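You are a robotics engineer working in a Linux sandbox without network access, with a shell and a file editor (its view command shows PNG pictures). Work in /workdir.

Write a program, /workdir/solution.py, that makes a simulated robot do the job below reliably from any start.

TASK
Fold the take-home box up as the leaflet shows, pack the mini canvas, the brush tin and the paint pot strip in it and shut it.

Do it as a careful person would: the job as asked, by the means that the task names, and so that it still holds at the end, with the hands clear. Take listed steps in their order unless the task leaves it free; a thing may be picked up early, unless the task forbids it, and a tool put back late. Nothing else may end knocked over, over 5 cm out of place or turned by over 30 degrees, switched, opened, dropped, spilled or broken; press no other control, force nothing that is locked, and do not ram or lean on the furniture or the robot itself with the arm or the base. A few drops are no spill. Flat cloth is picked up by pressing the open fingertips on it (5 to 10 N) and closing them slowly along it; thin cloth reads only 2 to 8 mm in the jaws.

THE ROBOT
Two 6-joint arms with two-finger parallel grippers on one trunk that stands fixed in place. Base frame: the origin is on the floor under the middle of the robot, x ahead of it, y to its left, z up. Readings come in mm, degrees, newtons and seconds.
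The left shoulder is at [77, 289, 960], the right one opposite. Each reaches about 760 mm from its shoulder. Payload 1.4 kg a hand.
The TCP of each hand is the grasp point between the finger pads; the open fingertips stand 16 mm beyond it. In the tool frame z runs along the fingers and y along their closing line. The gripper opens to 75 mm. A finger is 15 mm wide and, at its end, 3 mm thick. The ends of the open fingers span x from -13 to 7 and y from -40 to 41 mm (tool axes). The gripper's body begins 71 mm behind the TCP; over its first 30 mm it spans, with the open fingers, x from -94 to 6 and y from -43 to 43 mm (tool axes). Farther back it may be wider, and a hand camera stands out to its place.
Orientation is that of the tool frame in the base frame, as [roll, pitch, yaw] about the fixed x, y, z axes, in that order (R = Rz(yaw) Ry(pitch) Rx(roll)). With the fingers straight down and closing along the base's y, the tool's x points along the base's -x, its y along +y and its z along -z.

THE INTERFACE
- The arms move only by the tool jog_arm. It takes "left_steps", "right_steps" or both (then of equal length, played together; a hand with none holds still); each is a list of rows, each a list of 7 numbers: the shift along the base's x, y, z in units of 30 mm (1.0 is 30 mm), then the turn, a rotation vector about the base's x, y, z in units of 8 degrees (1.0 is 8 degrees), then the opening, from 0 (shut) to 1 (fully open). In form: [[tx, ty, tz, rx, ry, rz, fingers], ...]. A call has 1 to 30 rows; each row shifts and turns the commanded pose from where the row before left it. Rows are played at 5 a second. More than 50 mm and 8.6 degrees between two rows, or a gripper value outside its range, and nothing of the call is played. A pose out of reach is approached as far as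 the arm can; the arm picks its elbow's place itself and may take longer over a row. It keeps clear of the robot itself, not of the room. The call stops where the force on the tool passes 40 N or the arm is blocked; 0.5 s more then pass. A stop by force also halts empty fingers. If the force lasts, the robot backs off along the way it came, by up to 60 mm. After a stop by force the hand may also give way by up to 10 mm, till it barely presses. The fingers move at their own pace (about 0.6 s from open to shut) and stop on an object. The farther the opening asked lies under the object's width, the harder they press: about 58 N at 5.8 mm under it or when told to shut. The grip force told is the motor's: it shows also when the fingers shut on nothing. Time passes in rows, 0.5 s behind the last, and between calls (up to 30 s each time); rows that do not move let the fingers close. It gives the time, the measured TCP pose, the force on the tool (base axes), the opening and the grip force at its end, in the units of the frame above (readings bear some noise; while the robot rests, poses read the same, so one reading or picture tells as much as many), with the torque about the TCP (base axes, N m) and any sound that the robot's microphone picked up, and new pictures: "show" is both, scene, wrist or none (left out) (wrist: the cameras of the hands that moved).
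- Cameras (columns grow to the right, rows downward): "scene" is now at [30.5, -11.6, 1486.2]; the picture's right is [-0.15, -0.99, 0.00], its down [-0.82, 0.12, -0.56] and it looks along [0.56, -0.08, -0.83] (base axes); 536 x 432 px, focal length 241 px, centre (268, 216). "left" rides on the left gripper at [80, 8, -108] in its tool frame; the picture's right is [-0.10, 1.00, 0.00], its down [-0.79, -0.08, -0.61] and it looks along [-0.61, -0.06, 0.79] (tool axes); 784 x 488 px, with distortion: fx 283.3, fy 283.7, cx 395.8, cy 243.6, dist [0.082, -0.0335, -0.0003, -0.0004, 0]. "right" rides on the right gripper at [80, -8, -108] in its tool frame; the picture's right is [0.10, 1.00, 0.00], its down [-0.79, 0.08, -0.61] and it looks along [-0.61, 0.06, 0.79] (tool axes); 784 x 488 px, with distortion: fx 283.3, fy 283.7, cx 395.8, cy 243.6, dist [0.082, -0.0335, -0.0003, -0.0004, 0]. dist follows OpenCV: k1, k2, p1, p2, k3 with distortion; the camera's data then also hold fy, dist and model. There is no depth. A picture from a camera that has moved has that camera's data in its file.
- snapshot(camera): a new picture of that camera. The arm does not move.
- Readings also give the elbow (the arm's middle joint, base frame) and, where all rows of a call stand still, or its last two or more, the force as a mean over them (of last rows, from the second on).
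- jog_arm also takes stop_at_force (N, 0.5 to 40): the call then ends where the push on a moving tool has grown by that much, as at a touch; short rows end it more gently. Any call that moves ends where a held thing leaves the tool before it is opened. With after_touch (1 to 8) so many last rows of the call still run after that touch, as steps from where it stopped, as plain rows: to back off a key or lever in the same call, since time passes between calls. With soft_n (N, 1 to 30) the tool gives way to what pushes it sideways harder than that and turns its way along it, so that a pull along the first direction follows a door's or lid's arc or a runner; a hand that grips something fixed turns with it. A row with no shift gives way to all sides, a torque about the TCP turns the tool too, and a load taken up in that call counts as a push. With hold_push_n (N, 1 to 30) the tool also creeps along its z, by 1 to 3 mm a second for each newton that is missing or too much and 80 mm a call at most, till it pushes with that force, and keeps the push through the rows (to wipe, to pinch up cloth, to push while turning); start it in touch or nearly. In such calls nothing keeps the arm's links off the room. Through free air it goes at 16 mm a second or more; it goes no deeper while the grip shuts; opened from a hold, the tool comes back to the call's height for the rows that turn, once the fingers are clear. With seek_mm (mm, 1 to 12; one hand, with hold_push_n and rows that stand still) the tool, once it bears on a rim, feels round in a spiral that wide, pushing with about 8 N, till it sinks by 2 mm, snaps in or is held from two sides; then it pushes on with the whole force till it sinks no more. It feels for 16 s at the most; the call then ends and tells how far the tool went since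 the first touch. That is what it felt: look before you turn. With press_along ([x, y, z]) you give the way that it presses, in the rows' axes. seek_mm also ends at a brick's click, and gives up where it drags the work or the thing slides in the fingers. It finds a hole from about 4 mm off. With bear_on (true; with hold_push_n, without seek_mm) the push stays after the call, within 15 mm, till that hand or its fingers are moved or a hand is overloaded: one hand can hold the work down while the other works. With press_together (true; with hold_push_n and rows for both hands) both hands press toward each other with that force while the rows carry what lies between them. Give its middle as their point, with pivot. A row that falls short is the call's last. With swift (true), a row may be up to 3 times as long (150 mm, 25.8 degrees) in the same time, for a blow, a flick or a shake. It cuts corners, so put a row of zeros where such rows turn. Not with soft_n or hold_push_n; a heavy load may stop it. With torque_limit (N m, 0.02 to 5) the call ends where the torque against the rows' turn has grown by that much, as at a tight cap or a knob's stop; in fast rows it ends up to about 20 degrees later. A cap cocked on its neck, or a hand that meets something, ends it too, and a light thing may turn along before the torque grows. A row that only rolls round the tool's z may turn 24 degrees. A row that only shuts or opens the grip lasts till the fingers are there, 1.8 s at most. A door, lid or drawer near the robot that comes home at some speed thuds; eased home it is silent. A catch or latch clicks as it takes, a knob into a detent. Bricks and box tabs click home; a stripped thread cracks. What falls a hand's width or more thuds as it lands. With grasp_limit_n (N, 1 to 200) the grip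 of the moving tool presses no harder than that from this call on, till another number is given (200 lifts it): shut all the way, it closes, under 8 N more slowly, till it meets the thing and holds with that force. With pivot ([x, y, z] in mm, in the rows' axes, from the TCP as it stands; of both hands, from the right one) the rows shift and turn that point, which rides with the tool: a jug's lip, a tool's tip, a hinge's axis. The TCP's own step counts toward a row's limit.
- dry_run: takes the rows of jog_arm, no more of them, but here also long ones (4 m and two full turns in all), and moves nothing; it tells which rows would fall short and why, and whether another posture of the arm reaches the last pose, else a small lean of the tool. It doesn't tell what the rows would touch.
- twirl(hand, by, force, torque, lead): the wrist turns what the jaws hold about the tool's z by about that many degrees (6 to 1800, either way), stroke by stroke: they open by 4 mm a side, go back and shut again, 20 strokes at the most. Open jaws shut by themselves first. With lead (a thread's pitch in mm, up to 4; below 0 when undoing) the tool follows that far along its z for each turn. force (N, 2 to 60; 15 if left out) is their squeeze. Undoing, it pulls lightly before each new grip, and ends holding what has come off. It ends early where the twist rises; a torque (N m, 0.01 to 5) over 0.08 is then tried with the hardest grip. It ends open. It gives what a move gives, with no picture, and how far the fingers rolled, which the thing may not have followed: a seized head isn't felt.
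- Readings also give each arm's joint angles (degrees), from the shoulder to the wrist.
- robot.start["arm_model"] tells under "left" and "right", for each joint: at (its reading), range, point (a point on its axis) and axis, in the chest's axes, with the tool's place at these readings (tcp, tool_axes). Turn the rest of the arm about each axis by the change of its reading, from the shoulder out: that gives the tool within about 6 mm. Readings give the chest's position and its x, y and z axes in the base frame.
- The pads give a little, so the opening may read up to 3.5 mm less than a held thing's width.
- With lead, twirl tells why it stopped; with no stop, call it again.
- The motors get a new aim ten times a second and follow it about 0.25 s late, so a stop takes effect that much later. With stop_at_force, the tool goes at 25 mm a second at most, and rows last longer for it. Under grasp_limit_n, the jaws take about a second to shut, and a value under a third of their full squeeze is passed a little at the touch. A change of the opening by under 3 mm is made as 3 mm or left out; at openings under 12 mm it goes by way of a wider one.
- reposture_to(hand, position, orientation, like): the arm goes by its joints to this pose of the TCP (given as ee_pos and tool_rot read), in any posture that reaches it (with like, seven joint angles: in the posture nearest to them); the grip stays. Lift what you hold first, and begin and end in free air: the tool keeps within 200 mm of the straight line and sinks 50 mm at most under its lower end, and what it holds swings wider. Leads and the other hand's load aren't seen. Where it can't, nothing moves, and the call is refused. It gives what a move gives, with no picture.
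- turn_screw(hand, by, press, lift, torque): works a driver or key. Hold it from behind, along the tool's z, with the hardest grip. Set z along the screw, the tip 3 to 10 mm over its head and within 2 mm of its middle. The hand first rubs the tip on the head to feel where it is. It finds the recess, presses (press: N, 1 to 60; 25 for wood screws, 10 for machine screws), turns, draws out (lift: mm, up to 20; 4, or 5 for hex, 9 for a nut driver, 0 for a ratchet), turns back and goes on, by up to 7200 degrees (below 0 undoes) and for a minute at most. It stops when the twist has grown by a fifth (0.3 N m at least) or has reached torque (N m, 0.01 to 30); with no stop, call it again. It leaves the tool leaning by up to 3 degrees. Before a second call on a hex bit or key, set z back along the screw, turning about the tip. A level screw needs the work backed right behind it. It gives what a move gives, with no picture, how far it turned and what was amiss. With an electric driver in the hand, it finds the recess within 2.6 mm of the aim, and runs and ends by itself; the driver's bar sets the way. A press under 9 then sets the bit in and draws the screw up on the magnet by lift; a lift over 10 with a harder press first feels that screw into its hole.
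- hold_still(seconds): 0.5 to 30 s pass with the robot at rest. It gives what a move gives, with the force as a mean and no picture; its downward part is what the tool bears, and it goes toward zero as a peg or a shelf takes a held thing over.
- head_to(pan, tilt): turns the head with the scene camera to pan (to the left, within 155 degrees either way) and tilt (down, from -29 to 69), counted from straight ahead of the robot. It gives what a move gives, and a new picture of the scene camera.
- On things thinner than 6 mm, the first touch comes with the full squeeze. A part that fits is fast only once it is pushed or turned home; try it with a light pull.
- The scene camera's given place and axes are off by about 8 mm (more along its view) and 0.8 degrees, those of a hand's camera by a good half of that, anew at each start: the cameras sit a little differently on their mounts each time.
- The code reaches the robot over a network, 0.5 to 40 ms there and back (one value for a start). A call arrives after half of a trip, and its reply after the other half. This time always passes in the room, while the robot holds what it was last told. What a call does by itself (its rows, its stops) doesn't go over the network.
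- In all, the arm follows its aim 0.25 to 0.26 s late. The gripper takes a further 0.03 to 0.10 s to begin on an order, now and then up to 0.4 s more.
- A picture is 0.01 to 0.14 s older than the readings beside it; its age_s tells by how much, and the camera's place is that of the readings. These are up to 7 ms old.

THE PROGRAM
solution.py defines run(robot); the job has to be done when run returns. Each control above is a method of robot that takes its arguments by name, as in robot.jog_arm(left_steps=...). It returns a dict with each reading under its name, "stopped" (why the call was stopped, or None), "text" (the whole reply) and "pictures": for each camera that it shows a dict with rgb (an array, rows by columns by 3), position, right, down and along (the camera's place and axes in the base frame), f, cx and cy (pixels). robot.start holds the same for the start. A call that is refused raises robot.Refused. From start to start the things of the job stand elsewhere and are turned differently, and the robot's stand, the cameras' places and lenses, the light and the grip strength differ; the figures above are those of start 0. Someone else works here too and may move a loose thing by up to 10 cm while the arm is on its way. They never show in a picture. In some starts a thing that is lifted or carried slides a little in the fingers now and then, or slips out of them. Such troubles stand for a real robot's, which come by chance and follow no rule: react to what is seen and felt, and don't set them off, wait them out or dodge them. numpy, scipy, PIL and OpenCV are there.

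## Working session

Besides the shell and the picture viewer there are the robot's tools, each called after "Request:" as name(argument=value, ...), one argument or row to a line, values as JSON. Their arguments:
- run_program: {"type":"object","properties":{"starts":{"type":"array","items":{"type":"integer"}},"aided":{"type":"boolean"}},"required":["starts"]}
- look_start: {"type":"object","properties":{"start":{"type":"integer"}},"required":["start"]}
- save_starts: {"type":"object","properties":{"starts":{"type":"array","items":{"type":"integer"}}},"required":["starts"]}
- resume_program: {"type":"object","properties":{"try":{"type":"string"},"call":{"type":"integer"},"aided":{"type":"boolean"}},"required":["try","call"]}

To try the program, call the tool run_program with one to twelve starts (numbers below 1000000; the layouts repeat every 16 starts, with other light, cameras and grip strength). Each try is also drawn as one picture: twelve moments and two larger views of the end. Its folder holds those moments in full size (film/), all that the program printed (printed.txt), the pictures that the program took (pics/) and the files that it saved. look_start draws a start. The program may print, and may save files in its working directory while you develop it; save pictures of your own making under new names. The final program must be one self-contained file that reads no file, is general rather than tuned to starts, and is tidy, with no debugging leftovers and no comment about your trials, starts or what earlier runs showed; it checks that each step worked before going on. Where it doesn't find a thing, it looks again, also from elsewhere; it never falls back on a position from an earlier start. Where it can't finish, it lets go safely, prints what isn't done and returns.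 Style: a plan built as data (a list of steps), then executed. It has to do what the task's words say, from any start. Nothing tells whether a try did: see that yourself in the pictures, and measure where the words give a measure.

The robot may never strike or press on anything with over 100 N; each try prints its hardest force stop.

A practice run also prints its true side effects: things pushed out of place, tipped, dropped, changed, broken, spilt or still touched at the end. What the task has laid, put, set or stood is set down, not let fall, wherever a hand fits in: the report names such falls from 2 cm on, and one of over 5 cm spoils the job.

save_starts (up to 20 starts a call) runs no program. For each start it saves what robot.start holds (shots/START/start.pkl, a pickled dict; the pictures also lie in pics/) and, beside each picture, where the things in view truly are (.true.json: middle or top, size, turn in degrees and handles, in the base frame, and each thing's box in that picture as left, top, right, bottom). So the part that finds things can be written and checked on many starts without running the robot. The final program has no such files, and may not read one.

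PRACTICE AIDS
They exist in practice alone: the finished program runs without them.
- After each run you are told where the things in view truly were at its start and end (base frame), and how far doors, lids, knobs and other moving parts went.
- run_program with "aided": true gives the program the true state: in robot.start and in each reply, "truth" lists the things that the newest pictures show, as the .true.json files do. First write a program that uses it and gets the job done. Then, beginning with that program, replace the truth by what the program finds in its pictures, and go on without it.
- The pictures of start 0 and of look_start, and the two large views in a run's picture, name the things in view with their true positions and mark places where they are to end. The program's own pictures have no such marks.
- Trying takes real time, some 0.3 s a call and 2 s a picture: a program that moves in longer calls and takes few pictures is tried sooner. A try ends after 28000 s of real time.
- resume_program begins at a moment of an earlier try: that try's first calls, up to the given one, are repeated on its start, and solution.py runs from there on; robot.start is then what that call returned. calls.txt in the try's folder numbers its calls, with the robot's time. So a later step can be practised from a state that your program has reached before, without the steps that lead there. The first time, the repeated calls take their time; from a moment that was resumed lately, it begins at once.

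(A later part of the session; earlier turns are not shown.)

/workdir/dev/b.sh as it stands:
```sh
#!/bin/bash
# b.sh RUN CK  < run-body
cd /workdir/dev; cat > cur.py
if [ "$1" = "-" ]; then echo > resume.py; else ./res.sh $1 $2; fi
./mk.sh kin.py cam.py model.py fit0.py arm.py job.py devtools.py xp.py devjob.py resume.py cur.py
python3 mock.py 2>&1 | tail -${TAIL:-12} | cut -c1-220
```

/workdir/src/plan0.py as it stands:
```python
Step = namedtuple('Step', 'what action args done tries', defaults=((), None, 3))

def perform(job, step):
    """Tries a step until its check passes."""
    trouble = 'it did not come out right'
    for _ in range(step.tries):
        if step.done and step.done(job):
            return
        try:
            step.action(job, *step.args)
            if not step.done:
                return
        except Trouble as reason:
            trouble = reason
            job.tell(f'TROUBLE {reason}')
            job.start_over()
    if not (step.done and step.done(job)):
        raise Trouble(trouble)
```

```bash
cd /workdir/src; ls -la; wc -l *.py; cat b.sh
```

```text
total 148
drwxr-xr-x 2 agent agent  4096 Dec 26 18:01 .
drwxr-xr-x 9 agent agent  4096 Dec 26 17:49 ..
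-rw-r--r-- 1 agent agent 17148 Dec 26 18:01 arm.py
-rwxr-xr-x 1 agent agent   806 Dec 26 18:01 b.sh
-rw-r--r-- 1 agent agent  1913 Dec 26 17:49 cam.py
-rw-r--r-- 1 agent agent   367 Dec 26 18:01 const.py
-rw-r--r-- 1 agent agent    41 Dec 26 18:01 cur.py
-rw-r--r-- 1 agent agent  2803 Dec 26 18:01 devjob.py
-rw-r--r-- 1 agent agent    35 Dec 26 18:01 head.py
-rw-r--r-- 1 agent agent 16721 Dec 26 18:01 job1.py
-rw-r--r-- 1 agent agent    24 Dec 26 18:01 job2.py
-rw-r--r-- 1 agent agent     1 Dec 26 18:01 job3.py
-rw-r--r-- 1 agent agent  2450 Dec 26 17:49 kin.py
-rw-r--r-- 1 agent agent  1994 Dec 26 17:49 load.py
-rw-r--r-- 1 agent agent  5230 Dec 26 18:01 mock.py
-rw-r--r-- 1 agent agent  3188 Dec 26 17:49 model.py
-rw-r--r-- 1 agent agent   377 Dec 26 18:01 plan.py
-rw-r--r-- 1 agent agent   602 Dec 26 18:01 plan0.py
-rw-r--r-- 1 agent agent     1 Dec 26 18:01 resume.py
-rw-r--r-- 1 agent agent 13654 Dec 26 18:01 see.py
-rw-r--r-- 1 agent agent  3719 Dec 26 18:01 spy.py
-rw-r--r-- 1 agent agent   812 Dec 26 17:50 t1.py
-rw-r--r-- 1 agent agent   901 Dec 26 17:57 t2.py
-rw-r--r-- 1 agent agent  4326 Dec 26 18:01 things.py
  344 arm.py
   48 cam.py
    7 const.py
    1 cur.py
   54 devjob.py
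    1 head.py
  332 job1.py
    1 job2.py
    1 job3.py
   71 kin.py
   26 load.py
   89 mock.py
   77 model.py
    8 plan.py
   18 plan0.py
    1 resume.py
  238 see.py
   62 spy.py
   16 t1.py
   19 t2.py
   67 things.py
 1481 total
#!/bin/bash
# b.sh RUN_DIR|- CK  < run-body ; S="layouts for the mock"
cd /workdir/src; cat > cur.py
if [ "$1" = "-" ]; then echo > resume.py; else python3 - "$@" <<'P'
import sys,glob,base64,zlib,pickle
r=sys.argv[1].split(':'); d=glob.glob(f'/workdir/runs/{int(r[0]):03d}_start'+(r[1] if len(r)>1 else '*'))[0]
b=open(f'{d}/ck_{sys.argv[2]}.pkl','rb').read()
open('resume.py','w').write('RESUME = "%s"\n'%base64.b64encode(zlib.compress(b)).decode())
print(d.split('/')[-1],'call',pickle.loads(b)['n'])
P
fi
cat head.py kin.py cam.py model.py see.py things.py arm.py const.py job1.py job2.py job3.py plan0.py plan.py spy.py devjob.py resume.py cur.py > ../solution.py; python3 -m py_compile ../solution.py
OMP_NUM_THREADS=1 OPENBLAS_NUM_THREADS=1 python3 mock.py $S 2>&1 | tail -${TAIL:-25} | cut -c1-200
```

```bash
cd /workdir/src; cat head.py kin.py cam.py model.py const.py
```

```text
from collections import namedtuple
import numpy as np
from scipy.spatial import ConvexHull
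from scipy.spatial.transform import Rotation as Rot

def unit(v):
    v = np.asarray(v, float)
    return v / np.linalg.norm(v)

def rot(axis, deg):
    x, y, z = unit(axis)
    a = np.radians(deg)
    K = np.array([[0, -z, y], [z, 0, -x], [-y, x, 0]])
    return np.eye(3) + np.sin(a) * K + (1 - np.cos(a)) * K @ K

def rpy(r):
    return Rot.from_euler('xyz', r, degrees=True).as_matrix()

def rotvec(R):
    return Rot.from_matrix(R).as_rotvec(degrees=True)

def from_rotvec(w):
    return Rot.from_rotvec(w, degrees=True).as_matrix()

DOWN = np.diag([-1.0, 1.0, -1.0])
X, Y, Z = np.eye(3)
USED = [0, 1, 3, 4, 5, 6]

class Kin:
    def __init__(self, start, hand):
        m = start['arm_model'][hand]
        chest = np.array(start['chest position'], float)
        self.at = np.array(m['at'])[USED]
        self.range = np.array(m['range'])[USED]
        self.point = np.array(m['point'])[USED] + chest
        self.axis = np.array([unit(m['axis'][i]) for i in USED])
        self.tcp = np.array(m['tcp']) + chest
        u, _, v = np.linalg.svd(np.array(m['tool_axes']).T)
        self.axes = u @ v

    def chain(self, q):
        R, t = np.eye(3), np.zeros(3)
        points, axes = [], []
        for p, a, d in zip(self.point, self.axis, q - self.at):
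            points.append(R @ p + t)
            axes.append(R @ a)
            Q = rot(a, d)
            t = R @ (p - Q @ p) + t
            R = R @ Q
        return R @ self.tcp + t, R @ self.axes, np.array(points), np.array(axes)

    def fk(self, q):
        return self.chain(np.asarray(q, float))[:2]

    def jac(self, q):
        p, R, pts, axs = self.chain(np.asarray(q, float))
        return np.vstack([np.cross(axs, p - pts).T * np.pi / 180, axs.T])

    def ik(self, p, R, q0=None, clip=True):
        q = np.array(self.at if q0 is None else q0, float)
        W = np.array([1, 1, 1, 3, 3, 3.0])
        for _ in range(60):
            p1, R1, pts, axs = self.chain(q)
            e = np.r_[p - p1, rotvec(R @ R1.T)] * W
            if np.linalg.norm(e) < 0.02:
                break
            J = np.vstack([np.cross(axs, p1 - pts).T * np.pi / 180, axs.T]) * W[:, None]
            d = np.linalg.solve(J.T @ J + 0.01 * np.eye(6), J.T @ e)
            q = q + d * min(1, 20 / np.abs(d).max())
            if clip:
                q = np.clip(q, self.range[:, 0], self.range[:, 1])
        return q, np.linalg.norm(e)
import cv2

class Cam:
    def __init__(self, pic):
        self.rgb = np.asarray(pic['rgb'])
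        self.t = np.array(pic['position'], float)
        u, _, v = np.linalg.svd(np.array([pic['right'], pic['down'], pic['along']], float).T)
        self.R = u @ v
        self.f = np.array([pic['f'], pic.get('fy', pic['f'])], float)
        self.c = np.array([pic['cx'], pic['cy']], float)
        self.k = np.array(pic.get('dist', np.zeros(5)), float)
        self.pivot = self.t.copy()
        self.mask = np.zeros(self.rgb.shape[:2], np.uint8)

    def nudge(self, by):
        """Turns the camera about its pivot and shifts it."""
        Q = from_rotvec(by[:3])
        self.R, self.t = Q @ self.R, self.pivot + Q @ (self.t - self.pivot) + by[3:]
        self.pivot = self.pivot + by[3:]

    def lens(self, p):
        x, y = p[..., 0] / p[..., 2], p[..., 1] / p[..., 2]
        r2 = x * x + y * y
        s = np.minimum(r2, 2.6)
        g = 1 + s * (self.k[0] + s * (self.k[1] + s * self.k[4]))
        u = x * g + 2 * self.k[2] * x * y + self.k[3] * (r2 + 2 * x * x)
        v = y * g + self.k[2] * (r2 + 2 * y * y) + 2 * self.k[3] * x * y
        return np.stack([u, v], -1) * self.f + self.c

    def project(self, P):
        p = (np.asarray(P, float) - self.t) @ self.R
        p[..., 2] = np.maximum(p[..., 2], 1.0)
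        return self.lens(p)

    def ray(self, uv):
        uv = np.asarray(uv, float)
        p = np.concatenate([(uv - self.c) / self.f, np.ones(uv.shape[:-1] + (1,))], -1)
        for _ in range(15):
            p[..., :2] += (uv - self.lens(p)) / self.f
        return p @ self.R.T

    def on_plane(self, uv, z):
        d = self.ray(uv)
        return self.t + d * ((z - self.t[2]) / d[..., 2:3])

    def warp(self, P, img=None):
        uv = self.project(P).astype(np.float32)
        return cv2.remap(self.rgb if img is None else img, uv[..., 0], uv[..., 1], cv2.INTER_LINEAR)
TABLE = 730.0
CARD = 2.8

def mirrored(half):
    return half + [(-x, y) for x, y in half[::-1]]

def make_panels():
    """name: (parent, hinge point, hinge axis, outline in the flat blank)."""
    p = {
        'base': (None, (0, 0), (0, 0), mirrored([(86.4, -91.6), (86.4, 91.6)])),
        'front': ('base', (0, -91.6), (-1, 0), mirrored([(87.4, -144.6), (87.4, -91.6)])),
        'top': ('front', (0, -144.6), (-1, 0), mirrored([(83.3, -151.4), (83.3, -144.6)])),
        'inner': ('top', (0, -151.4), (-1, 0), mirrored([(30.8, -200.6), (31.5, -203.4), (63.8, -203.4), (64.5, -200.6), (81, -200.6), (83.3, -151.4)])),
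        'back': ('base', (0, 91.6), (1, 0), mirrored([(87, 91.6), (87, 144.4)])),
        'lid': ('back', (0, 144.4), (1, 0), mirrored([(82.5, 144.4), (82.5, 316)])),
        'flap': ('lid', (0, 316), (1, 0), mirrored([(76.5, 316), (66, 361)])),
    }
    for n, s in (('N', 1), ('F', -1)):
        def half(points):
            return [(s * x, y) for x, y in points][::s]
        p['side' + n] = ('base', (s * 86.4, 0), (0, -s), half([(86.4, -88), (139.7, -88), (139.7, 88), (86.4, 88)]))
        p['fear' + n] = ('side' + n, (0, -88.2), (-1, 0), half([(89, -147.2), (128.5, -147.2), (138, -126.5), (138, -88), (89, -88)]))
        p['bear' + n] = ('side' + n, (0, 88.2), (1, 0), half([(89, 88), (138, 88), (138, 126), (128.5, 146.5), (89, 146.5)]))
        p['wing' + n] = ('lid', (s * 82.5, 0), (0, -s), half([(82.5, 147.5), (99.5, 155.5), (113, 172), (126, 197), (126, 287), (82.5, 309)]))
    return p

PANELS = make_panels()

def frames(angles):
    """Where each panel's flat coordinates lie in the box's frame: name -> (R, t)."""
    out = {}
    for name, (parent, point, axis, _) in PANELS.items():
        if parent is None:
            out[name] = (np.eye(3), np.zeros(3))
            continue
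        R, t = out[parent]
        Q = rot([*axis, 0], angles.get(name, 0.0))
        h = np.array([*point, CARD / 2])
        out[name] = (R @ Q, R @ (h - Q @ h) + t)
    return out

HINGES = list(PANELS)[1:]

def carried(name):
    """A panel and all that hang on it."""
    return [name] + [n for child, p in PANELS.items() if p[0] == name for n in carried(child)]

def inside(outline, points):
    """Which points lie in the convex hull of an outline."""
    walls = ConvexHull(outline).equations
    return (points[..., :2] @ walls[:, :2].T + walls[:, 2]).max(-1) < 0

class Box:
    """Where the blank lies and how far its hinges are bent. In its frame y runs from the front to the lid."""

    def __init__(self, x, y, yaw, angle=None):
        self.place = np.array([x, y, yaw], float)
        self.angle = dict(angle or dict.fromkeys(HINGES, 0.0))

    @property
    def R(self):
        return rot(Z, self.place[2])

    @property
    def t(self):
        return np.r_[self.place[:2], TABLE]

    def frames(self, **angles):
        return frames({**self.angle, **angles})

    def point(self, name, flat, **angles):
        R, t = self.frames(**angles)[name]
        return R @ flat + t

    def world_frames(self, **angles):
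        R, t = self.R, self.t
        return {name: (R @ Q, R @ s + t) for name, (Q, s) in self.frames(**angles).items()}
WORK_Y, WORK_YAW = -160.0, 182.0
# Where the hands look at the flat blank from: place in its frame, outward tilt, roll.
SIGHTINGS = {
    'right': [((20, 100, 100), 10, 0), ((60, 0, 90), 25, 70), ((20, 30, 90), 15, -70), ((60, 160, 90), -10, 0)],
    'left': [((30, -20, 110), 0, -30), ((20, -70, 100), 15, -90), ((60, -70, 90), 5, 30), ((70, -130, 90), 0, -30)],
}
```

```bash
cd /workdir/src; cat job1.py
```

```text
def sin(deg):
    return np.sin(np.radians(deg))

def cos(deg):
    return np.cos(np.radians(deg))

def lean(deg, toward):
    """The fingers' direction when they are tilted from straight down so as to point that way."""
    return sin(deg) * unit([*toward, 0]) - cos(deg) * Z

def waypoint(tip, R, opening=None, pushes=(), twist=(0, 0, 0)):
    """A waypoint from the place between the fingertips and the (point, force) pairs that the hand is to exert."""
    p = np.array(tip, float) - R @ TIP
    force = sum((np.array(f, float) for _, f in pushes), np.zeros(3))
    moment = sum((np.cross(at - p, f) for at, f in pushes), np.array(twist, float))
    return p, R, opening, np.r_[force, moment]

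class Worker:
    """Keeps track of the box and brings the hands to it."""

    def __init__(self, rig):
        self.rig = rig
        self.box = None
        self.busy = set()
        self.head_error = np.zeros(6)
        self.items, self.views = {}, {}
        self.near = self.back = self.end = None

    def pose(self, *args, **more):
        """A waypoint given in the box's frame."""
        p, R, opening, wrench = waypoint(*args, **more)
        Q = self.box.R
        return self.box.t + Q @ p, Q @ R, opening, np.r_[Q @ wrench[:3], Q @ wrench[3:]]

    def here(self, h):
        arm = self.rig.arm[h]
        return arm.true(arm.goal, 0 * arm.goal)

    def easiest(self, h, plan, choices):
        """The first of the choices whose waypoints the arm reaches with room to spare."""
        slacks = []
        for choice in choices:
            way = plan(choice)
            p, R = way[0][:2]
            slacks.append(self.rig.arm[h].slack([(np.r_[p[:2], max(p[2], TABLE + 95)], R)] + way[::max(1, len(way) // 4)] + way[-1:]))
            if slacks[-1] > 6:
                break
        if max(slacks) < 3: print('   tight', h, np.argmax(slacks), round(max(slacks)))  # DEV
        return choices[int(np.argmax(slacks))]

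    def rise(self, *hands, height=110):
        ways = {}
        for h in hands:
            p, R = self.here(h)
            if p[2] < TABLE + height + 10:
                up = np.r_[p[:2], TABLE + height + 16]
                turns = [R, tool(-Z, R[:, 0]), self.leaning(h, up)]
                ways[h] = [(up, next((Q for Q in turns if self.rig.arm[h].slack([(up, Q)]) > 1), R))]
        if ways:
            self.rig.move(ways)

    def send(self, goals):
        """Takes hands up from the work and through the air to these poses."""
        goals = {h: g for h, g in goals.items() if np.linalg.norm(self.here(h)[0] - g[0]) > 25}
        if goals:
            self.rise(*goals, height=max(110, self.box_height() + 15))
            self.rig.swing(goals)
            self.busy -= set(goals)

    def box_height(self):
        return 0 if self.box is None else max(self.box.point(n, [0, y, 0])[2] for n, y in (('flap', 361), ('flap', 316), ('inner', -203), ('top', -148)))

    def park(self, *hands):
        self.send({h: (np.array([290.0, 400 if h == 'left' else -440, 930]), DOWN, 75) for h in hands})

    def watch(self, *hands):
        goals = {}
        for h in hands:
            x, y = self.box.place[:2]
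            p = np.array([min(x - 80, 380), max(y + 230, 40), 960] if h == 'left' else [min(x - 50, 410), y - 70, 975])
            p[2] = max(p[2], TABLE + self.box_height() + 50)
            turns = [tool(lean(k, (0, -1) if h == 'left' else (1, 1)), -X) for k in (0, 8, 16, 24)]
            goals[h] = (p, self.easiest(h, lambda R: [(p, R)], turns), 75)
        self.send(goals)

    def leaning(self, h, at):
        """Fingers down, but pointing outward as far as the distance from the arm's base asks."""
        out = at[:2] - self.rig.arm[h].kin.point[0][:2]
        return tool(lean(np.interp(np.linalg.norm(out), [180, 270, 410, 670], [-25, 0, 0, 45]), out), [*-out, 0])

    def view(self, name, doubt=None):
        cam = self.rig.picture(name)
        if name == 'scene':
            cam.nudge(self.head_error)
            for arm in self.rig.arm.values():
                arm.hide(cam)
        doubt = doubt or ((0.02, 0.2) if name == 'scene' else (1.2, 4.0) if name in self.busy else (0.8, 3.0))
        self.views[name] = View(cam, np.array([450, -100, TABLE]) if self.box is None else self.box.t, doubt)
        return self.views[name]

    def track(self, views, loose, span):
        """Fits the box to some pictures; loose gives the ranges of the hinges that may have moved."""
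        box = Box(*self.box.place, self.box.angle)
        known = ~on_panels([n for name in loose for n in carried(name)])
        box.place += search_place(box, views, known, span, span / 3.5)
        fit = Fit(box, views)
        fit.refine((6, 4), known)
        for name in HINGES:
            if name in loose:
                fit.loosen(name, *loose[name])
        fit.refine((4, 3))
        for name in HINGES:
            if name != 'top' and fit.unexplained(name):
                self.tell(f'unexplained {name} {box.angle[name]:.0f}')
                fit.loosen(name, max(-10, box.angle[name] - 45), box.angle[name] + 45)
                fit.refine((3,))
        fit.refine((2,))
        return fit

    def look(self, *hands, **loose):
        """Finds the box afresh with the head's camera and the hands'; a free hand looks from above."""
        for attempt in range(3):
            self.watch(*[h for h in hands if h not in self.busy])
            views = [self.view(name) for name in (*hands, 'scene')]
            for span in (30, 120):
                fit = self.track(views, loose, span)
                if fit.hits.sum() > 70 and np.average(fit.share, weights=fit.hits / (fit.share + 0.01) + 1) > 0.6 - 0.05 * attempt:
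                    self.box = fit.box
                    for k, h in enumerate(hands):
                        if fit.share[k] > 0.6 and h not in self.busy:
                            self.rig.arm[h].learn(views[k].cam, fit.camera_spread(k))
                    self.tell('look', fit=fit)
                    return
                self.tell(f'poor {span}', fit=fit)
            hands = HANDS
            loose = {**{n: (a - 30, a + 30) for n, a in self.box.angle.items() if a > 8 and n not in ('back', 'lid')}, **loose}
        raise Trouble('the box is not to be seen')

    def register(self, h, view, rough=False):
        """Learns where a hand truly is from its picture of the box; tells whether the picture showed the box as expected."""
        box = Box(*self.box.place, self.box.angle)
        if rough:
            *shift, turn = search_place(box, [view], True, 60, 12)
            arm = view.cam.pivot - box.t
            view.cam.nudge(np.r_[0, 0, -turn, rot(Z, -turn) @ (arm - [*shift, 0]) - arm])
        fit = Fit(box, [view], (0.1, 0.1, 0.03))
        fit.refine((20, 14, 10, 6, 4, 3, 2) if rough else (8, 6, 4, 3, 2))
        good = fit.hits[0] > 20 and fit.share[0] > 0.55
        self.tell('aim' if good else 'poor aim', h=h, fit=fit)
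        if good:
            self.rig.arm[h].learn(view.cam, fit.camera_spread(0))
        return good or fit.hits[0] < 20 * fit.share[0]

    def approach(self, h, goal, opening=75, clear=70, gap=8, check=True):
        """Brings a hand to rest just over a waypoint, after a look from on high that the box is still there."""
        p, R = goal[:2]
        clear += max(0, max(-(part @ R[2]).min() for part in hand_parts(opening)) - 16)
        here = self.rig.arm[h].true()
        if np.linalg.norm(here[0] - p) > 60 or np.linalg.norm(rotvec(R @ here[1].T)) > 35:
            self.rise(h, height=clear)
            self.rig.swing({h: (np.r_[p[:2], max(p[2] + gap, TABLE + clear + 16)], R, opening)})
        if check and not self.register(h, self.view(h, (1.0, 3.0))):
            self.confirm()
        self.busy.add(h)
        self.rig.go(h, p + gap * Z, R, opening, settle=1)

    def confirm(self):
        """Makes sure with the head's camera that nobody has moved the box."""
        fit = self.track([self.view('scene')], {}, 30)
        if fit.hits[0] > 30 and (fit.share[0] < 0.45 or np.linalg.norm(fit.box.t - self.box.t) > 7):
            raise Trouble('the box has moved')

    def let_go(self, h, opening=44, back=0):
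        """Takes the push off a hand, opens it and lifts it clear."""
        p, R = self.here(h)
        opening = max(opening, self.rig.arm[h].opening)
        self.rig.move({h: [(p, R)] + [(p, R, opening)] * 4 + [(p - back * R[:, 2], R)]}, grasp_limit_n=200)
        self.rise(h, height=72)
        self.busy.discard(h)

    def start_over(self):
        """Frees both hands after some trouble and looks how things stand."""
        for h in sorted(self.busy, reverse=True):
            self.let_go(h)
        self.park('left')
        if self.box is not None:
            self.look('right', **{n: (a - 30, a + 30) for n, a in self.box.angle.items() if a > 8 and n not in ('back', 'lid')})

    def survey(self):
        """Finds the blank, the things to pack and the free part of the table."""
        self.park(*HANDS)
        view = self.view('scene', (0.5, 10.0))
        box = find_blank(view)
        if box is None:
            raise Trouble('the blank is not to be seen')
        fit = Fit(box, [view])
        fit.refine((12, 8, 5, 3, 3))
        if fit.share[0] < 0.7:
            raise Trouble('the blank does not look flat')
        self.box, self.head_error = box, self.head_error + fit.moved[-6:]
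        self.find_items(view, ITEMS)
        self.near, self.back, self.end = find_table(view, box, self.items)
        self.tell(f'table {self.near} {self.back} {self.end}', fit=fit)

    def find_items(self, view, names):
        for name in names:
            place = find_item(view, name)
            for p in ([330, 150, 990], [420, 300, 960], [330, 0, 990]):
                if place is None:
                    self.send({'left': (np.array(p, float), tool(lean(12, (1, -0.5)), -X), 75)})
                    place = find_item(self.view('left'), name)
            if place is None:
                raise Trouble(f'the {name} is not to be seen')
            self.items[name] = place

    def find_hands(self):
        """Gives each arm's model a first sighting of the blank."""
        self.watch(*HANDS)
        for h in HANDS:
            if not self.register(h, self.view(h, (4.0, 12.0)), rough=True) or not self.rig.arm[h].seen:
                raise Trouble(f'the {h} hand does not see the blank')

    def calibrate(self, h):
        """Looks at the flat blank from several postures, to learn the arm's errors and where its fingertips are."""
        arm, pictures = self.rig.arm[h], []
        self.park('left' if h == 'right' else 'right')
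        for at, tilt, roll in SIGHTINGS[h]:
            p = self.box.t + self.box.R @ at
            R = self.easiest(h, lambda R: [(p, R)], [rot(np.cross(self.leaning(h, p)[:, 0], -Z), -k) @ self.leaning(h, p) @ rot(Z, roll) for k in (tilt, 0, 10)])
            self.rise(h)
            self.rig.swing({h: (p, R, 75)})
            view = self.view(h, (2.5, 8.0))
            self.register(h, view, rough=len(pictures) < 2)
            pictures.append(view.cam.rgb)
        cam = arm.camera(self.rig.reply['pictures'][h])
        cam.rgb = np.max(pictures, 0)
        mount = find_tips(cam, *arm.true(), arm.gap)
        self.tell(f'mount {mount} was {arm.mount_t}')
        if mount is not None and np.linalg.norm(mount - arm.mount_t) < 16:
            arm.mount_t = mount
            arm.refit()
            arm.refit()

    def shove(self, paths, opening, press, turning=True, check=True):
        """Presses fingertips on something flat and slides it; paths: hand -> points for its tips."""
        ways = {}
        for h, path in paths.items():
            farthest = max(path, key=lambda p: np.linalg.norm((p - self.rig.arm[h].kin.point[0])[:2]))
            turns = [self.leaning(h, p if turning else farthest) for p in path]
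            pulls = [0.45 * unit(b - a + 1e-6) - Z for a, b in zip(path, path[1:])]
            ways[h] = [waypoint(path[0], turns[0], None, [(path[0], -press * k * Z)]) for k in (0, 1)]
            ways[h] += [waypoint(p, R, None, [(p, press * f)]) for p, R, f in zip(path, turns, pulls[:1] + pulls)]
            ways[h] += [waypoint(path[-1], turns[-1])]
            self.approach(h, ways[h][0], opening, check=check)
        self.rig.move({h: way[:2] for h, way in ways.items()}, speed=5)
        self.rig.move({h: way[2:] for h, way in ways.items()}, speed=12)
        self.rise(*paths, height=70)
        self.busy -= set(paths)

    def lies_at(self, x, y, within=14, turn=7):
        return np.linalg.norm(self.box.place[:2] - [x, y]) < within and abs(self.box.place[2] - WORK_YAW) < turn

    def work_x(self, wish=400):
        """How far off the box is to lie: on the table, clear of what stands behind, and otherwise as wished."""
        return max(self.near + 100, min(wish, self.back - 180))

    def place(self, x, y, turn=7):
        """Slides the box to a place: with both hands if it has to turn as well, else with the right alone."""
        for _ in range(4):
            if self.lies_at(x, y, turn=turn):
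                return
            start, goal = self.box.place, np.array([x, y, WORK_YAW])
            front = np.array([15, -150 if self.box.angle['front'] < 10 else -35, CARD])
            if abs(start[2] - WORK_YAW) >= turn and np.linalg.norm((self.box.t + self.box.R @ front - self.rig.arm['left'].kin.point[0])[:2]) < 620:
                boxes = [Box(*p) for p in np.linspace(start, goal, int(max(np.abs(goal - start) / [10, 10, 2])) + 2)]
                self.shove({h: [b.t + b.R @ at for b in boxes] for h, at in (('right', [0, 160, CARD]), ('left', front))}, 0, 8)
                self.park('left')
            else:
                goal[2] = start[2]
                self.shove({'right': [b.t + b.R @ [0, 20, CARD] for b in (self.box, Box(*goal))]}, 75, 10, turning=False)
            self.box.place = goal
            self.look('right')
        if not self.lies_at(x, y, 30, turn + 5):
            raise Trouble('the box does not slide to its place')

    def lay_straight(self):
        self.place(self.work_x(), WORK_Y)
        fit = Fit(self.box, [self.view('scene', (0.3, 4.0))])
        fit.refine((4, 3, 2))
        self.head_error = self.head_error + fit.moved[-6:]

    def slide(self, name, to):
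        """Slides a thing over the table with the left fingertips."""
        height = TABLE + ITEMS[name][2]
        for _ in range(3):
            start = np.r_[self.items[name][:2], height]
            self.rise('left')
            self.rig.swing({'left': waypoint(start + 75 * Z, self.leaning('left', start), 40)})
            self.sight('left', name)
            if np.linalg.norm(self.items[name][:2] - start[:2]) < 25:
                break
        start = np.r_[self.items[name][:2], height + 2]
        self.shove({'left': list(np.linspace(start, [*to, height + 2], 5))}, 0, 6, check=False)
        self.park('left')
        self.find_items(self.view('scene'), [name])
        self.tell(f'slid {name} to {to}', item=name)

    def sight(self, h, name, floor=0.0):
        """Finds a thing with a hand's camera, near where it was, or else anywhere with the head's."""
        place = find_item(self.view(h), name, self.items[name], floor=floor)
        if place is None:
            self.park(h)
            self.find_items(self.view('scene'), [name])
            raise Trouble(f'the {name} has moved')
        self.tell(f'sight {name} {place - self.items[name]}')
        self.items[name] = place

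    def in_the_way(self):
        reach = {name: (footprint(name) @ rot(Z, yaw)[:2, :2].T)[:, 1].min() + y for name, (_, y, yaw) in self.items.items()}
        return sorted((name for name in reach if reach[name] < WORK_Y + 255), key=lambda name: -self.items[name][1])

    def make_room(self):
        """Slides the things that lie where the front is to be folded farther to the left."""
        for name in self.in_the_way():
            start, size = self.items[name][:2], np.linalg.norm(ITEMS[name][:2]) / 2
            spots = np.mgrid[self.near + 75:self.back - 95:10, WORK_Y + 270 + size:max(self.end - 75, WORK_Y + 275 + size):10].reshape(2, -1).T
            cost = np.linalg.norm(spots - start, axis=1) + np.maximum(0, np.linalg.norm(spots - self.rig.arm['left'].kin.point[0][:2], axis=1) - 500)
            for other in set(self.items) - {name}:
                way = np.linalg.norm(np.linspace(start, spots, 12)[2:] - self.items[other][:2], axis=-1)
                room = size + np.linalg.norm(ITEMS[other][:2]) / 2
                cost += 6 * np.maximum(0, room + 10 - way[-1]) + 3 * np.maximum(0, room - 15 - way.min(0))
            self.slide(name, spots[cost.argmin()])
```

```bash
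cd /workdir/src; cat arm.py
```

```text
HANDS = ('left', 'right')
TIP = np.array([2.0, 0.0, 16.0])
LINK_MASSES = (1.24, 0.85, 0.46, 0.35, 0.7)
ERROR_SIZE = np.r_[[2.5] * 6, [0.2, 0.15, 0.6], [1.0] * 3, [10.0] * 3, [0.08] * 6, [0.5] * 3]
ERROR_MEAN = np.r_[[0.0] * 6, [0.05, 0.0, 0.5], 0, 0, 0, 0, 0, 0, [0.2, 0.1, 0.05, 0.0, 0.1, 0.06], 0, 0, 0]

JOINT_STIFFNESS = np.radians([80e3, 80e3, 80e3, 10e3, 10e3, 10e3])

UNMODELLED = np.diag([0.25] * 3 + [1.0] * 3) ** 2
LINK_FLEX = np.array([0.04, 0.04, 0.04, 0.4, 0.4, 0.4])
MOST_LEAD = 100.0

class Arm:
    load = np.zeros(6)

    def __init__(self, start, name):
        self.name = name
        self.kin = Kin(start, name)
        self.read(start)
        cam = Cam(start['pictures'][name])
        p, R = np.array(start[name + '_ee_pos']), rpy(start[name + '_tool_rot'])
        self.mount_R, self.mount_t = R.T @ cam.R, R.T @ (cam.t - p)
        self.cmd = (p, R)
        self.goal = self.q.copy()
        self.side = np.zeros(6)
        self.up = np.array([0.42, 0.9, 0.75, 0.9, 0.8, 0.7])
        self.down = -np.array([0.42, 1.1, 1.2, 0.9, 0.8, 0.7])
        self.q_cmd = self.q.copy()
        self.opening = 75.0
        self.error = ERROR_MEAN.copy()
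        self.fix = np.zeros(6)
        self.seen = []

    def read(self, reply):
        self.q = self.kin.ik(np.array(reply[self.name + '_ee_pos']), rpy(reply[self.name + '_tool_rot']), np.array(reply[self.name + '_joint angles'])[USED], clip=False)[0]
        self.gap = reply[self.name + '_finger_gap']
        self.force = np.array(reply[self.name + '_force'])

    def gravity(self, q):
        p, R, pts, axs = self.kin.chain(q)
        at = [(pts[1] + pts[2]) / 2, (pts[2] + pts[3]) / 2, (pts[3] + pts[4]) / 2, pts[5], p + R @ [-35, 0, -85]]
        moment = [sum(m * (c - pts[j]) for m, c in zip(LINK_MASSES[j - 1:], at[j - 1:])) for j in (1, 2, 3)]
        return np.array([0, *(np.cross(m, -0.00981 * Z) @ a for m, a in zip(moment, axs[1:4])), 0, 0])

    def yielding(self, q, wrench):
        """How far the joints' aims must lead for the hand to push with this force (N) and torque (N mm)."""
        return self.torque(q, wrench) / JOINT_STIFFNESS + self.flex(q, wrench)

    def bearable(self, q, wrench):
        """The wrench, scaled down so that the aim doesn't lead so far that the arm counts as blocked."""
        lead = self.kin.jac(q) @ self.yielding(q, wrench)
        return wrench / max(1, np.linalg.norm(lead[:3]) / MOST_LEAD, np.linalg.norm(lead[3:]) / 21)

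    def torque(self, q, wrench):
        return self.kin.jac(q).T @ (wrench * np.r_[[180 / np.pi] * 3, 1, 1, 1])

    def flex(self, q, wrench):
        return self.torque(q, wrench) * LINK_FLEX / 1000

    def drag(self, q):
        return np.array([1, 0.4 + 0.125 * abs(self.gravity(q)[1]), 1, 1, 1, 1])

    def joint_error(self, load, side, e):
        return e[:6] + np.r_[0, e[6:9], 0, 0] * load - e[15:21] * side

    def true(self, q=None, side=None, e=None, load=None, fixed=True):
        q = self.q - self.flex(self.q, self.load) if q is None else q
        e = self.error if e is None else e
        p, R = self.kin.fk(q + self.joint_error(self.gravity(q) if load is None else load, self.side if side is None else side, e))
        Q, base = from_rotvec(e[9:12]), self.kin.point[0]
        p, R = Q @ (p - base) + base + e[12:15], Q @ R
        return (p + self.fix[3:], from_rotvec(self.fix[:3]) @ R) if fixed else (p, R)

    def tip(self):
        p, R = self.true()
        return p + R @ TIP

    def solve(self, p, R, q0=None, side=None):
        q0 = self.goal if q0 is None else q0
        e = self.error
        Q, base = from_rotvec(e[9:12]), self.kin.point[0]
        off = self.joint_error(self.gravity(q0), 0 * q0 if side is None else side, e)
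        q, miss = self.kin.ik(Q.T @ (p - self.fix[3:] - e[12:15] - base) + base, Q.T @ from_rotvec(-self.fix[:3]) @ R, q0 + off, clip=False)
        return q - self.joint_error(self.gravity(q - off), 0 * q0 if side is None else side, e), miss

    def reach(self, p, R):
        """Joint angles for a pose, found afresh, or None."""
        toward = p - self.kin.point[0]
        q = np.array([np.degrees(np.arctan2(toward[1], toward[0])), 25, 80, 70, 90, 0.0])
        q[5] = rotvec(self.kin.fk(q)[1].T @ R)[2]
        q, miss = self.solve(p, R, q)
        q = (q + 180) % 360 - 180
        return q if miss < 1 else None

    def slack(self, way):
        """The least room that the joints keep to their limits along these poses."""
        q, least = self.reach(*way[0][:2]), 90
        for p, R, *_ in way:
            if q is None:
                return -90
            q, miss = self.solve(p, R, q)
            hull = HAND_HULL @ R.T + p
            least = min(least, self.margin(q) if miss < 1 else -90, np.maximum(hull[:, 0] - 198, hull[:, 2] - 865).min() / 3)
        return least

    def margin(self, q):
        return np.min(np.minimum(q - self.kin.range[:, 0], self.kin.range[:, 1] - q) - [0, 0, 8, 0, 0, 0])

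    def camera(self, pic):
        cam = Cam(pic)
        p, R = self.true()
        cam.R, cam.t = R @ from_rotvec(self.error[21:]) @ self.mount_R, p + R @ self.mount_t
        cam.pivot, cam.mask = p, hand_mask(cam, p, R, hand_parts(self.gap), 4)
        return cam

    def hide(self, cam):
        """Marks what this arm covers in a picture taken from the head."""
        p, R = self.true()
        joints = self.kin.chain(self.q)[2]
        for a, b, radius in zip(joints[1:], joints[2:], (62, 55, 45, 42)):
            for c in np.linspace(a, b, 12):
                depth = (c - cam.t) @ cam.R[:, 2]
                cv2.circle(cam.mask, tuple(int(u) for u in cam.project(c)), int(radius * cam.f[0] * np.linalg.norm(c - cam.t) / max(depth, 150) ** 2), 1, -1)
        cam.mask |= hand_mask(cam, p, R, hand_parts(self.gap) + [HAND_HULL[:12], HAND_HULL[[0, 1, 2, 3, 12, 13, 14, 15]]], 3)

    def learn(self, cam, spread):
        """Takes in where the hand's camera was found to be; what the arm's model can't explain is kept as a passing fix."""
        q = self.q - self.flex(self.q, self.load)
        self.seen.append((q, self.side.copy(), self.gravity(q), cam.R.copy(), cam.t.copy(), spread))
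        self.refit()
        self.fix = UNMODELLED @ np.linalg.solve(UNMODELLED + spread, self.miss(self.seen[-1], self.error))

    def miss(self, obs, e):
        q, side, load, Rc, tc, cov = obs
        p, R = self.true(q, side, e, load, fixed=False)
        Q = Rc @ (R @ from_rotvec(e[21:]) @ self.mount_R).T
        return np.r_[rotvec(Q), tc - p - Q @ R @ self.mount_t]

    def varied(self, most):
        """The newest sightings, with no more than two in like postures."""
        kept = []
        for obs in self.seen[::-1]:
            if len(kept) < most and sum(np.abs(obs[0] - o[0]).max() < 15 for o in kept) < 2:
                kept.append(obs)
        return kept

    def refit(self):
        obs = self.varied(20)
        white = [np.linalg.inv(np.linalg.cholesky(2 * o[5] + UNMODELLED)) for o in obs]
        def res(e):
            return np.concatenate([w @ self.miss(o, e) for o, w in zip(obs, white)] + [(e - ERROR_MEAN) / ERROR_SIZE])
        e = self.error
        for _ in range(2):
            r = res(e)
            J = np.stack([(res(e + 0.01 * d) - r) / 0.01 for d in np.eye(len(e))], 1)
            w = np.r_[1 / np.sqrt(1 + (r[:-len(e)] / 2) ** 2), np.ones(len(e))]
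            e = e - np.linalg.solve(J.T @ (J * w[:, None]), J.T @ (w * r))
        self.error = e

FINGER_PARTS = [
    [(7, 0, 16), (7, 1.6, 16), (-3, 0, 16), (-3, 1.6, 16), (7, 0, -4), (7, 5, -4), (-23, 0, -4), (-23, 5, -4)],
    [(7, 0, -4), (7, 5, -4), (-23, 0, -4), (-23, 5, -4), (7, 0, -45), (7, 23, -45), (-64, 0, -45), (-64, 23, -45)],
    [(7, 0, -45), (7, 24, -45), (-64, 0, -45), (-64, 24, -45), (7, 0, -66), (7, 27, -66), (-80, 0, -66), (-80, 27, -66)],
    [(8, -40, -60), (8, 27, -60), (-80, -40, -60), (-80, 27, -60), (8, -40, -72), (8, 27, -72), (-80, -40, -72), (-80, 27, -72)],
]
BODY_PART = [(x, y, z) for x in (8, -94) for y in (-45, 45) for z in (-70, -150)]

HAND_HULL = np.array(BODY_PART + [(x, y, z) for x, z in ((102, -88), (102, -130), (-4, -270), (-84, -270)) for y in (-30, 30)], float)

def hand_parts(gap):
    parts = [(np.array(part, float) + [0, gap / 2, 0]) * [1, s, 1] for part in FINGER_PARTS for s in (1, -1)]
    return parts + [np.array(BODY_PART, float)]

def hand_mask(cam, p, R, parts, grow):
    mask = np.zeros(cam.rgb.shape[:2], np.uint8)
    for part in parts:
        uv = cam.project(part @ R.T + p)
        cv2.fillConvexPoly(mask, cv2.convexHull(np.clip(uv, -3000, 3000).astype(np.int32)), 1)
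    return cv2.dilate(mask, np.ones((2 * grow + 1,) * 2, np.uint8))

def between(a, b, s):
    return a[0] + s * (b[0] - a[0]), from_rotvec(s * rotvec(b[1] @ a[1].T)) @ a[1]

class Rig:
    def __init__(self, robot):
        self.robot = robot
        self.reply = robot.start
        self.arm = {h: Arm(robot.start, h) for h in HANDS}
        self.clicks = 0

    def take(self, reply):
        self.reply = reply
        self.clicks += sum(line.count('click') for line in reply['text'].split('\n') if line.startswith('heard'))
        for arm in self.arm.values():
            arm.read(reply)

    def joint_path(self, arm, way, speed):
        """way: list of (p, R[, opening[, wrench]]); gives joint goals, openings and wrenches, one for each row."""
        pose, q, opening, load, out = arm.true(arm.goal, 0 * arm.goal), arm.goal, arm.opening, arm.load, []
        for p, R, *rest in way:
            new = rest[0] if rest and rest[0] is not None else opening
            wrench = rest[1] if len(rest) > 1 else np.zeros(6)
            n = int(np.ceil(max(0.1, np.linalg.norm(p - pose[0]) / speed, np.linalg.norm(rotvec(R @ pose[1].T)) / min(6.0, 2 + speed / 5), np.linalg.norm(wrench[:3] - load[:3]) / 6)))
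            for i in range(1, n + 1):
                q, miss = arm.solve(*between(pose, (p, R), i / n), q)
                if miss > 1 or arm.margin(q) < 0.5:
                    raise Trouble(f'the {arm.name} hand cannot reach {np.round(p)} {np.round(q)}')
                push = load + (wrench - load) * i / n
                out.append((q, new, arm.bearable(q, push)))
            pose, opening, load = (p, R), new, wrench
        return out

    def play(self, paths, show=None, from_reading=False, **options):
        n = max(len(path) for path in paths.values())
        rows = {h: [] for h in paths}
        for i in range(n):
            steps = {}
            for h, path in paths.items():
                arm = self.arm[h]
                q, arm.opening, arm.load = path[min(i, len(path) - 1)]
                arm.side = np.clip(arm.side + (q - arm.goal) / 0.05, -1, 1)
                if from_reading:
                    off = q + arm.flex(q, arm.load) - arm.q + arm.error[15:21] * arm.side
                    arm.side = np.where(np.abs(off) > 0.15, np.sign(off), arm.side)
                arm.goal = q
                lead = np.where(arm.side > 0, arm.up, -arm.down) * arm.side * arm.drag(q) + arm.error[15:21] * arm.side
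                arm.q_cmd = np.clip(q + lead + arm.yielding(q, arm.load), arm.kin.range[:, 0] + 0.4, arm.kin.range[:, 1] - 0.4)
                p, R = arm.kin.fk(arm.q_cmd)
                steps[h] = np.r_[(p - arm.cmd[0]) / 30, rotvec(R @ arm.cmd[1].T) / 8]
                arm.cmd = (p, R)
            k = int(np.ceil(max(0.1, *(max(np.linalg.norm(s[:3]) / 1.6, np.linalg.norm(s[3:]) / 1.05) for s in steps.values()))))
            for h, s in steps.items():
                rows[h] += [[*map(float, s / k), float(np.clip(self.arm[h].opening / 75, 0, 1))]] * k
        n = len(rows[h])
        for i in range(0, n, 30):
            args = {h + '_steps': r[i:i + 30] for h, r in rows.items()}
            if show and i + 30 >= n:
                args['show'] = show
            self.take(self.robot.jog_arm(**args, **options))
            if self.reply['stopped'] or 'out of reach' in self.reply['text']:
                self.recover(paths)
                return False
        return True

    def recover(self, moved):
        """A stop sets both hands' aims to where they are; a hand that only held something takes up its push again."""
        for h, arm in self.arm.items():
            if h in moved or self.reply['stopped']:
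                arm.cmd = arm.kin.fk(arm.q)
            if h in moved:
                arm.goal, arm.q_cmd, arm.side, arm.load = arm.q.copy(), arm.q.copy(), np.zeros(6), np.zeros(6)
        for h, arm in self.arm.items():
            if h not in moved and self.reply['stopped']:
                self.play({h: [(arm.goal, arm.opening, arm.load * s) for s in (0.25, 0.5, 0.75, 1)]})

    def move(self, ways, speed=30, settle=0, **options):
        paths = {h: self.joint_path(self.arm[h], way, speed) for h, way in ways.items()}
        n = max(len(path) for path in paths.values()) + (4 if settle else 0)
        ok = self.play({h: path + path[-1:] * (n - len(path)) for h, path in paths.items()}, **options)
        for _ in range(settle if ok else 0):
            if not self.settle(list(ways)):
                break
        return ok

    def follow(self, h, way, most, speed=8, within=3.0, tries=4):
        """Follows waypoints against an unknown load, pushing the harder the more the hand lags; gives the last lag."""
        arm = self.arm[h]
        force = arm.load[:3]
        for p, R, opening, *_ in way:
            lever = np.vstack([np.eye(3), np.cross(R @ TIP, np.eye(3)).T])
            for n in range(tries):
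                path = self.joint_path(arm, [(p, R, opening, lever @ force)], speed)
                self.play({h: path + path[-1:]}, from_reading=True)
                lag = p + R @ TIP - arm.tip()
                give = np.stack([(arm.kin.jac(arm.goal) @ arm.yielding(arm.goal, w))[:3] for w in lever.T], 1)
                force = force + 0.55 * np.linalg.solve(give + 0.3 * np.eye(3), lag)
                force = force / max(1, np.linalg.norm(force) / most)
                if np.linalg.norm(lag) < within:
                    break
        return lag

    def swing(self, goals):
        """Moves hands through free air by their joints; goals: hand -> (p, R, opening)."""
        paths = {}
        for h, (p, R, opening, *_) in goals.items():
            arm = self.arm[h]
            arm.fix = np.zeros(6)
            q = arm.reach(p, R)
            if q is None or arm.margin(q) < 0.5:
                raise Trouble(f'the {h} hand cannot reach {np.round(p)} {q}')
            (p0, R0), (p1, R1) = arm.kin.fk(arm.goal), arm.kin.fk(q)
            n = int(np.ceil(max(1, np.linalg.norm(p1 - p0) / 36, np.abs(q - arm.goal).max() / 7, np.linalg.norm(rotvec(R1 @ R0.T)) / 7)))
            paths[h] = [(arm.goal + (q - arm.goal) * min(1, i / n), opening, np.zeros(6)) for i in range(1, n + 3)]
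        return self.play(paths)

    def go(self, h, p, R, *opening, **options):
        return self.move({h: [(np.array(p, float), R, *opening)]}, **options)

    def settle(self, hands, within=1.2):
        paths = {}
        for h in hands:
            arm = self.arm[h]
            lead = (arm.q_cmd - arm.q) / arm.drag(arm.q)
            arm.up += 0.7 * np.where(arm.side > 0.99, np.clip(lead, 0.2, 2.2) - arm.up, 0)
            arm.down += 0.7 * np.where(arm.side < -0.99, np.clip(lead, -2.2, -0.2) - arm.down, 0)
            want, have = arm.true(arm.goal, 0 * arm.goal), arm.true()
            if np.linalg.norm(want[0] - have[0]) > within:
                off = arm.goal - (arm.q - arm.error[15:21] * arm.side)
                arm.side = np.where(np.abs(off) > 0.12, np.sign(off), arm.side)
                paths[h] = [(arm.goal, arm.opening, arm.load)] * 4
        return bool(paths) and self.play(paths)

    def wait(self, seconds):
        self.take(self.robot.hold_still(seconds=seconds))

    def picture(self, name):
        self.take(self.robot.snapshot(camera=name))
        pic = self.reply['pictures'][name]
        return self.arm[name].camera(pic) if name in HANDS else Cam(pic)

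def tool(along, camera_side):
    z = unit(along)
    x = unit(np.array(camera_side, float) - z * (z @ camera_side))
    return np.c_[x, np.cross(z, x), z]

class Trouble(Exception):
    pass

def find_tips(cam, p, R, gap):
    out = []
    for s in (1, -1):
        u = cam.project(p + R @ [7, s * (gap / 2 + 1), 16])
        x0, y0 = int(u[0]) - 30, int(u[1]) - 35
        w = cv2.resize(cam.rgb[y0:y0 + 80, x0:x0 + 60, 0].astype(np.float32), None, fx=4, fy=4, interpolation=cv2.INTER_CUBIC)
        _, label = cv2.connectedComponents((w < (np.percentile(w, 3) + np.percentile(w, 70)) / 2).astype(np.uint8))
        if not label[-1].any():
            return None
        ys, xs = np.nonzero(label == np.bincount(label[-1][label[-1] > 0]).argmax())
        top = ys.min()
        out.append([x0 + (xs[(ys >= top + 2) & (ys < top + 6)].mean() + 0.5) / 4 - 0.5, y0 + top / 4 - 0.5])
    r = cam.ray(np.array(out)) @ R
    A, span = np.c_[r[0], -r[1]], np.array([0, gap + 2.0, 0])
    k = np.linalg.lstsq(A, span, rcond=None)[0]
    return np.array([7, 0, 13.2]) - (r[0] * k[0] + r[1] * k[1]) / 2 if np.linalg.norm(A @ k - span) < 3 else None
```

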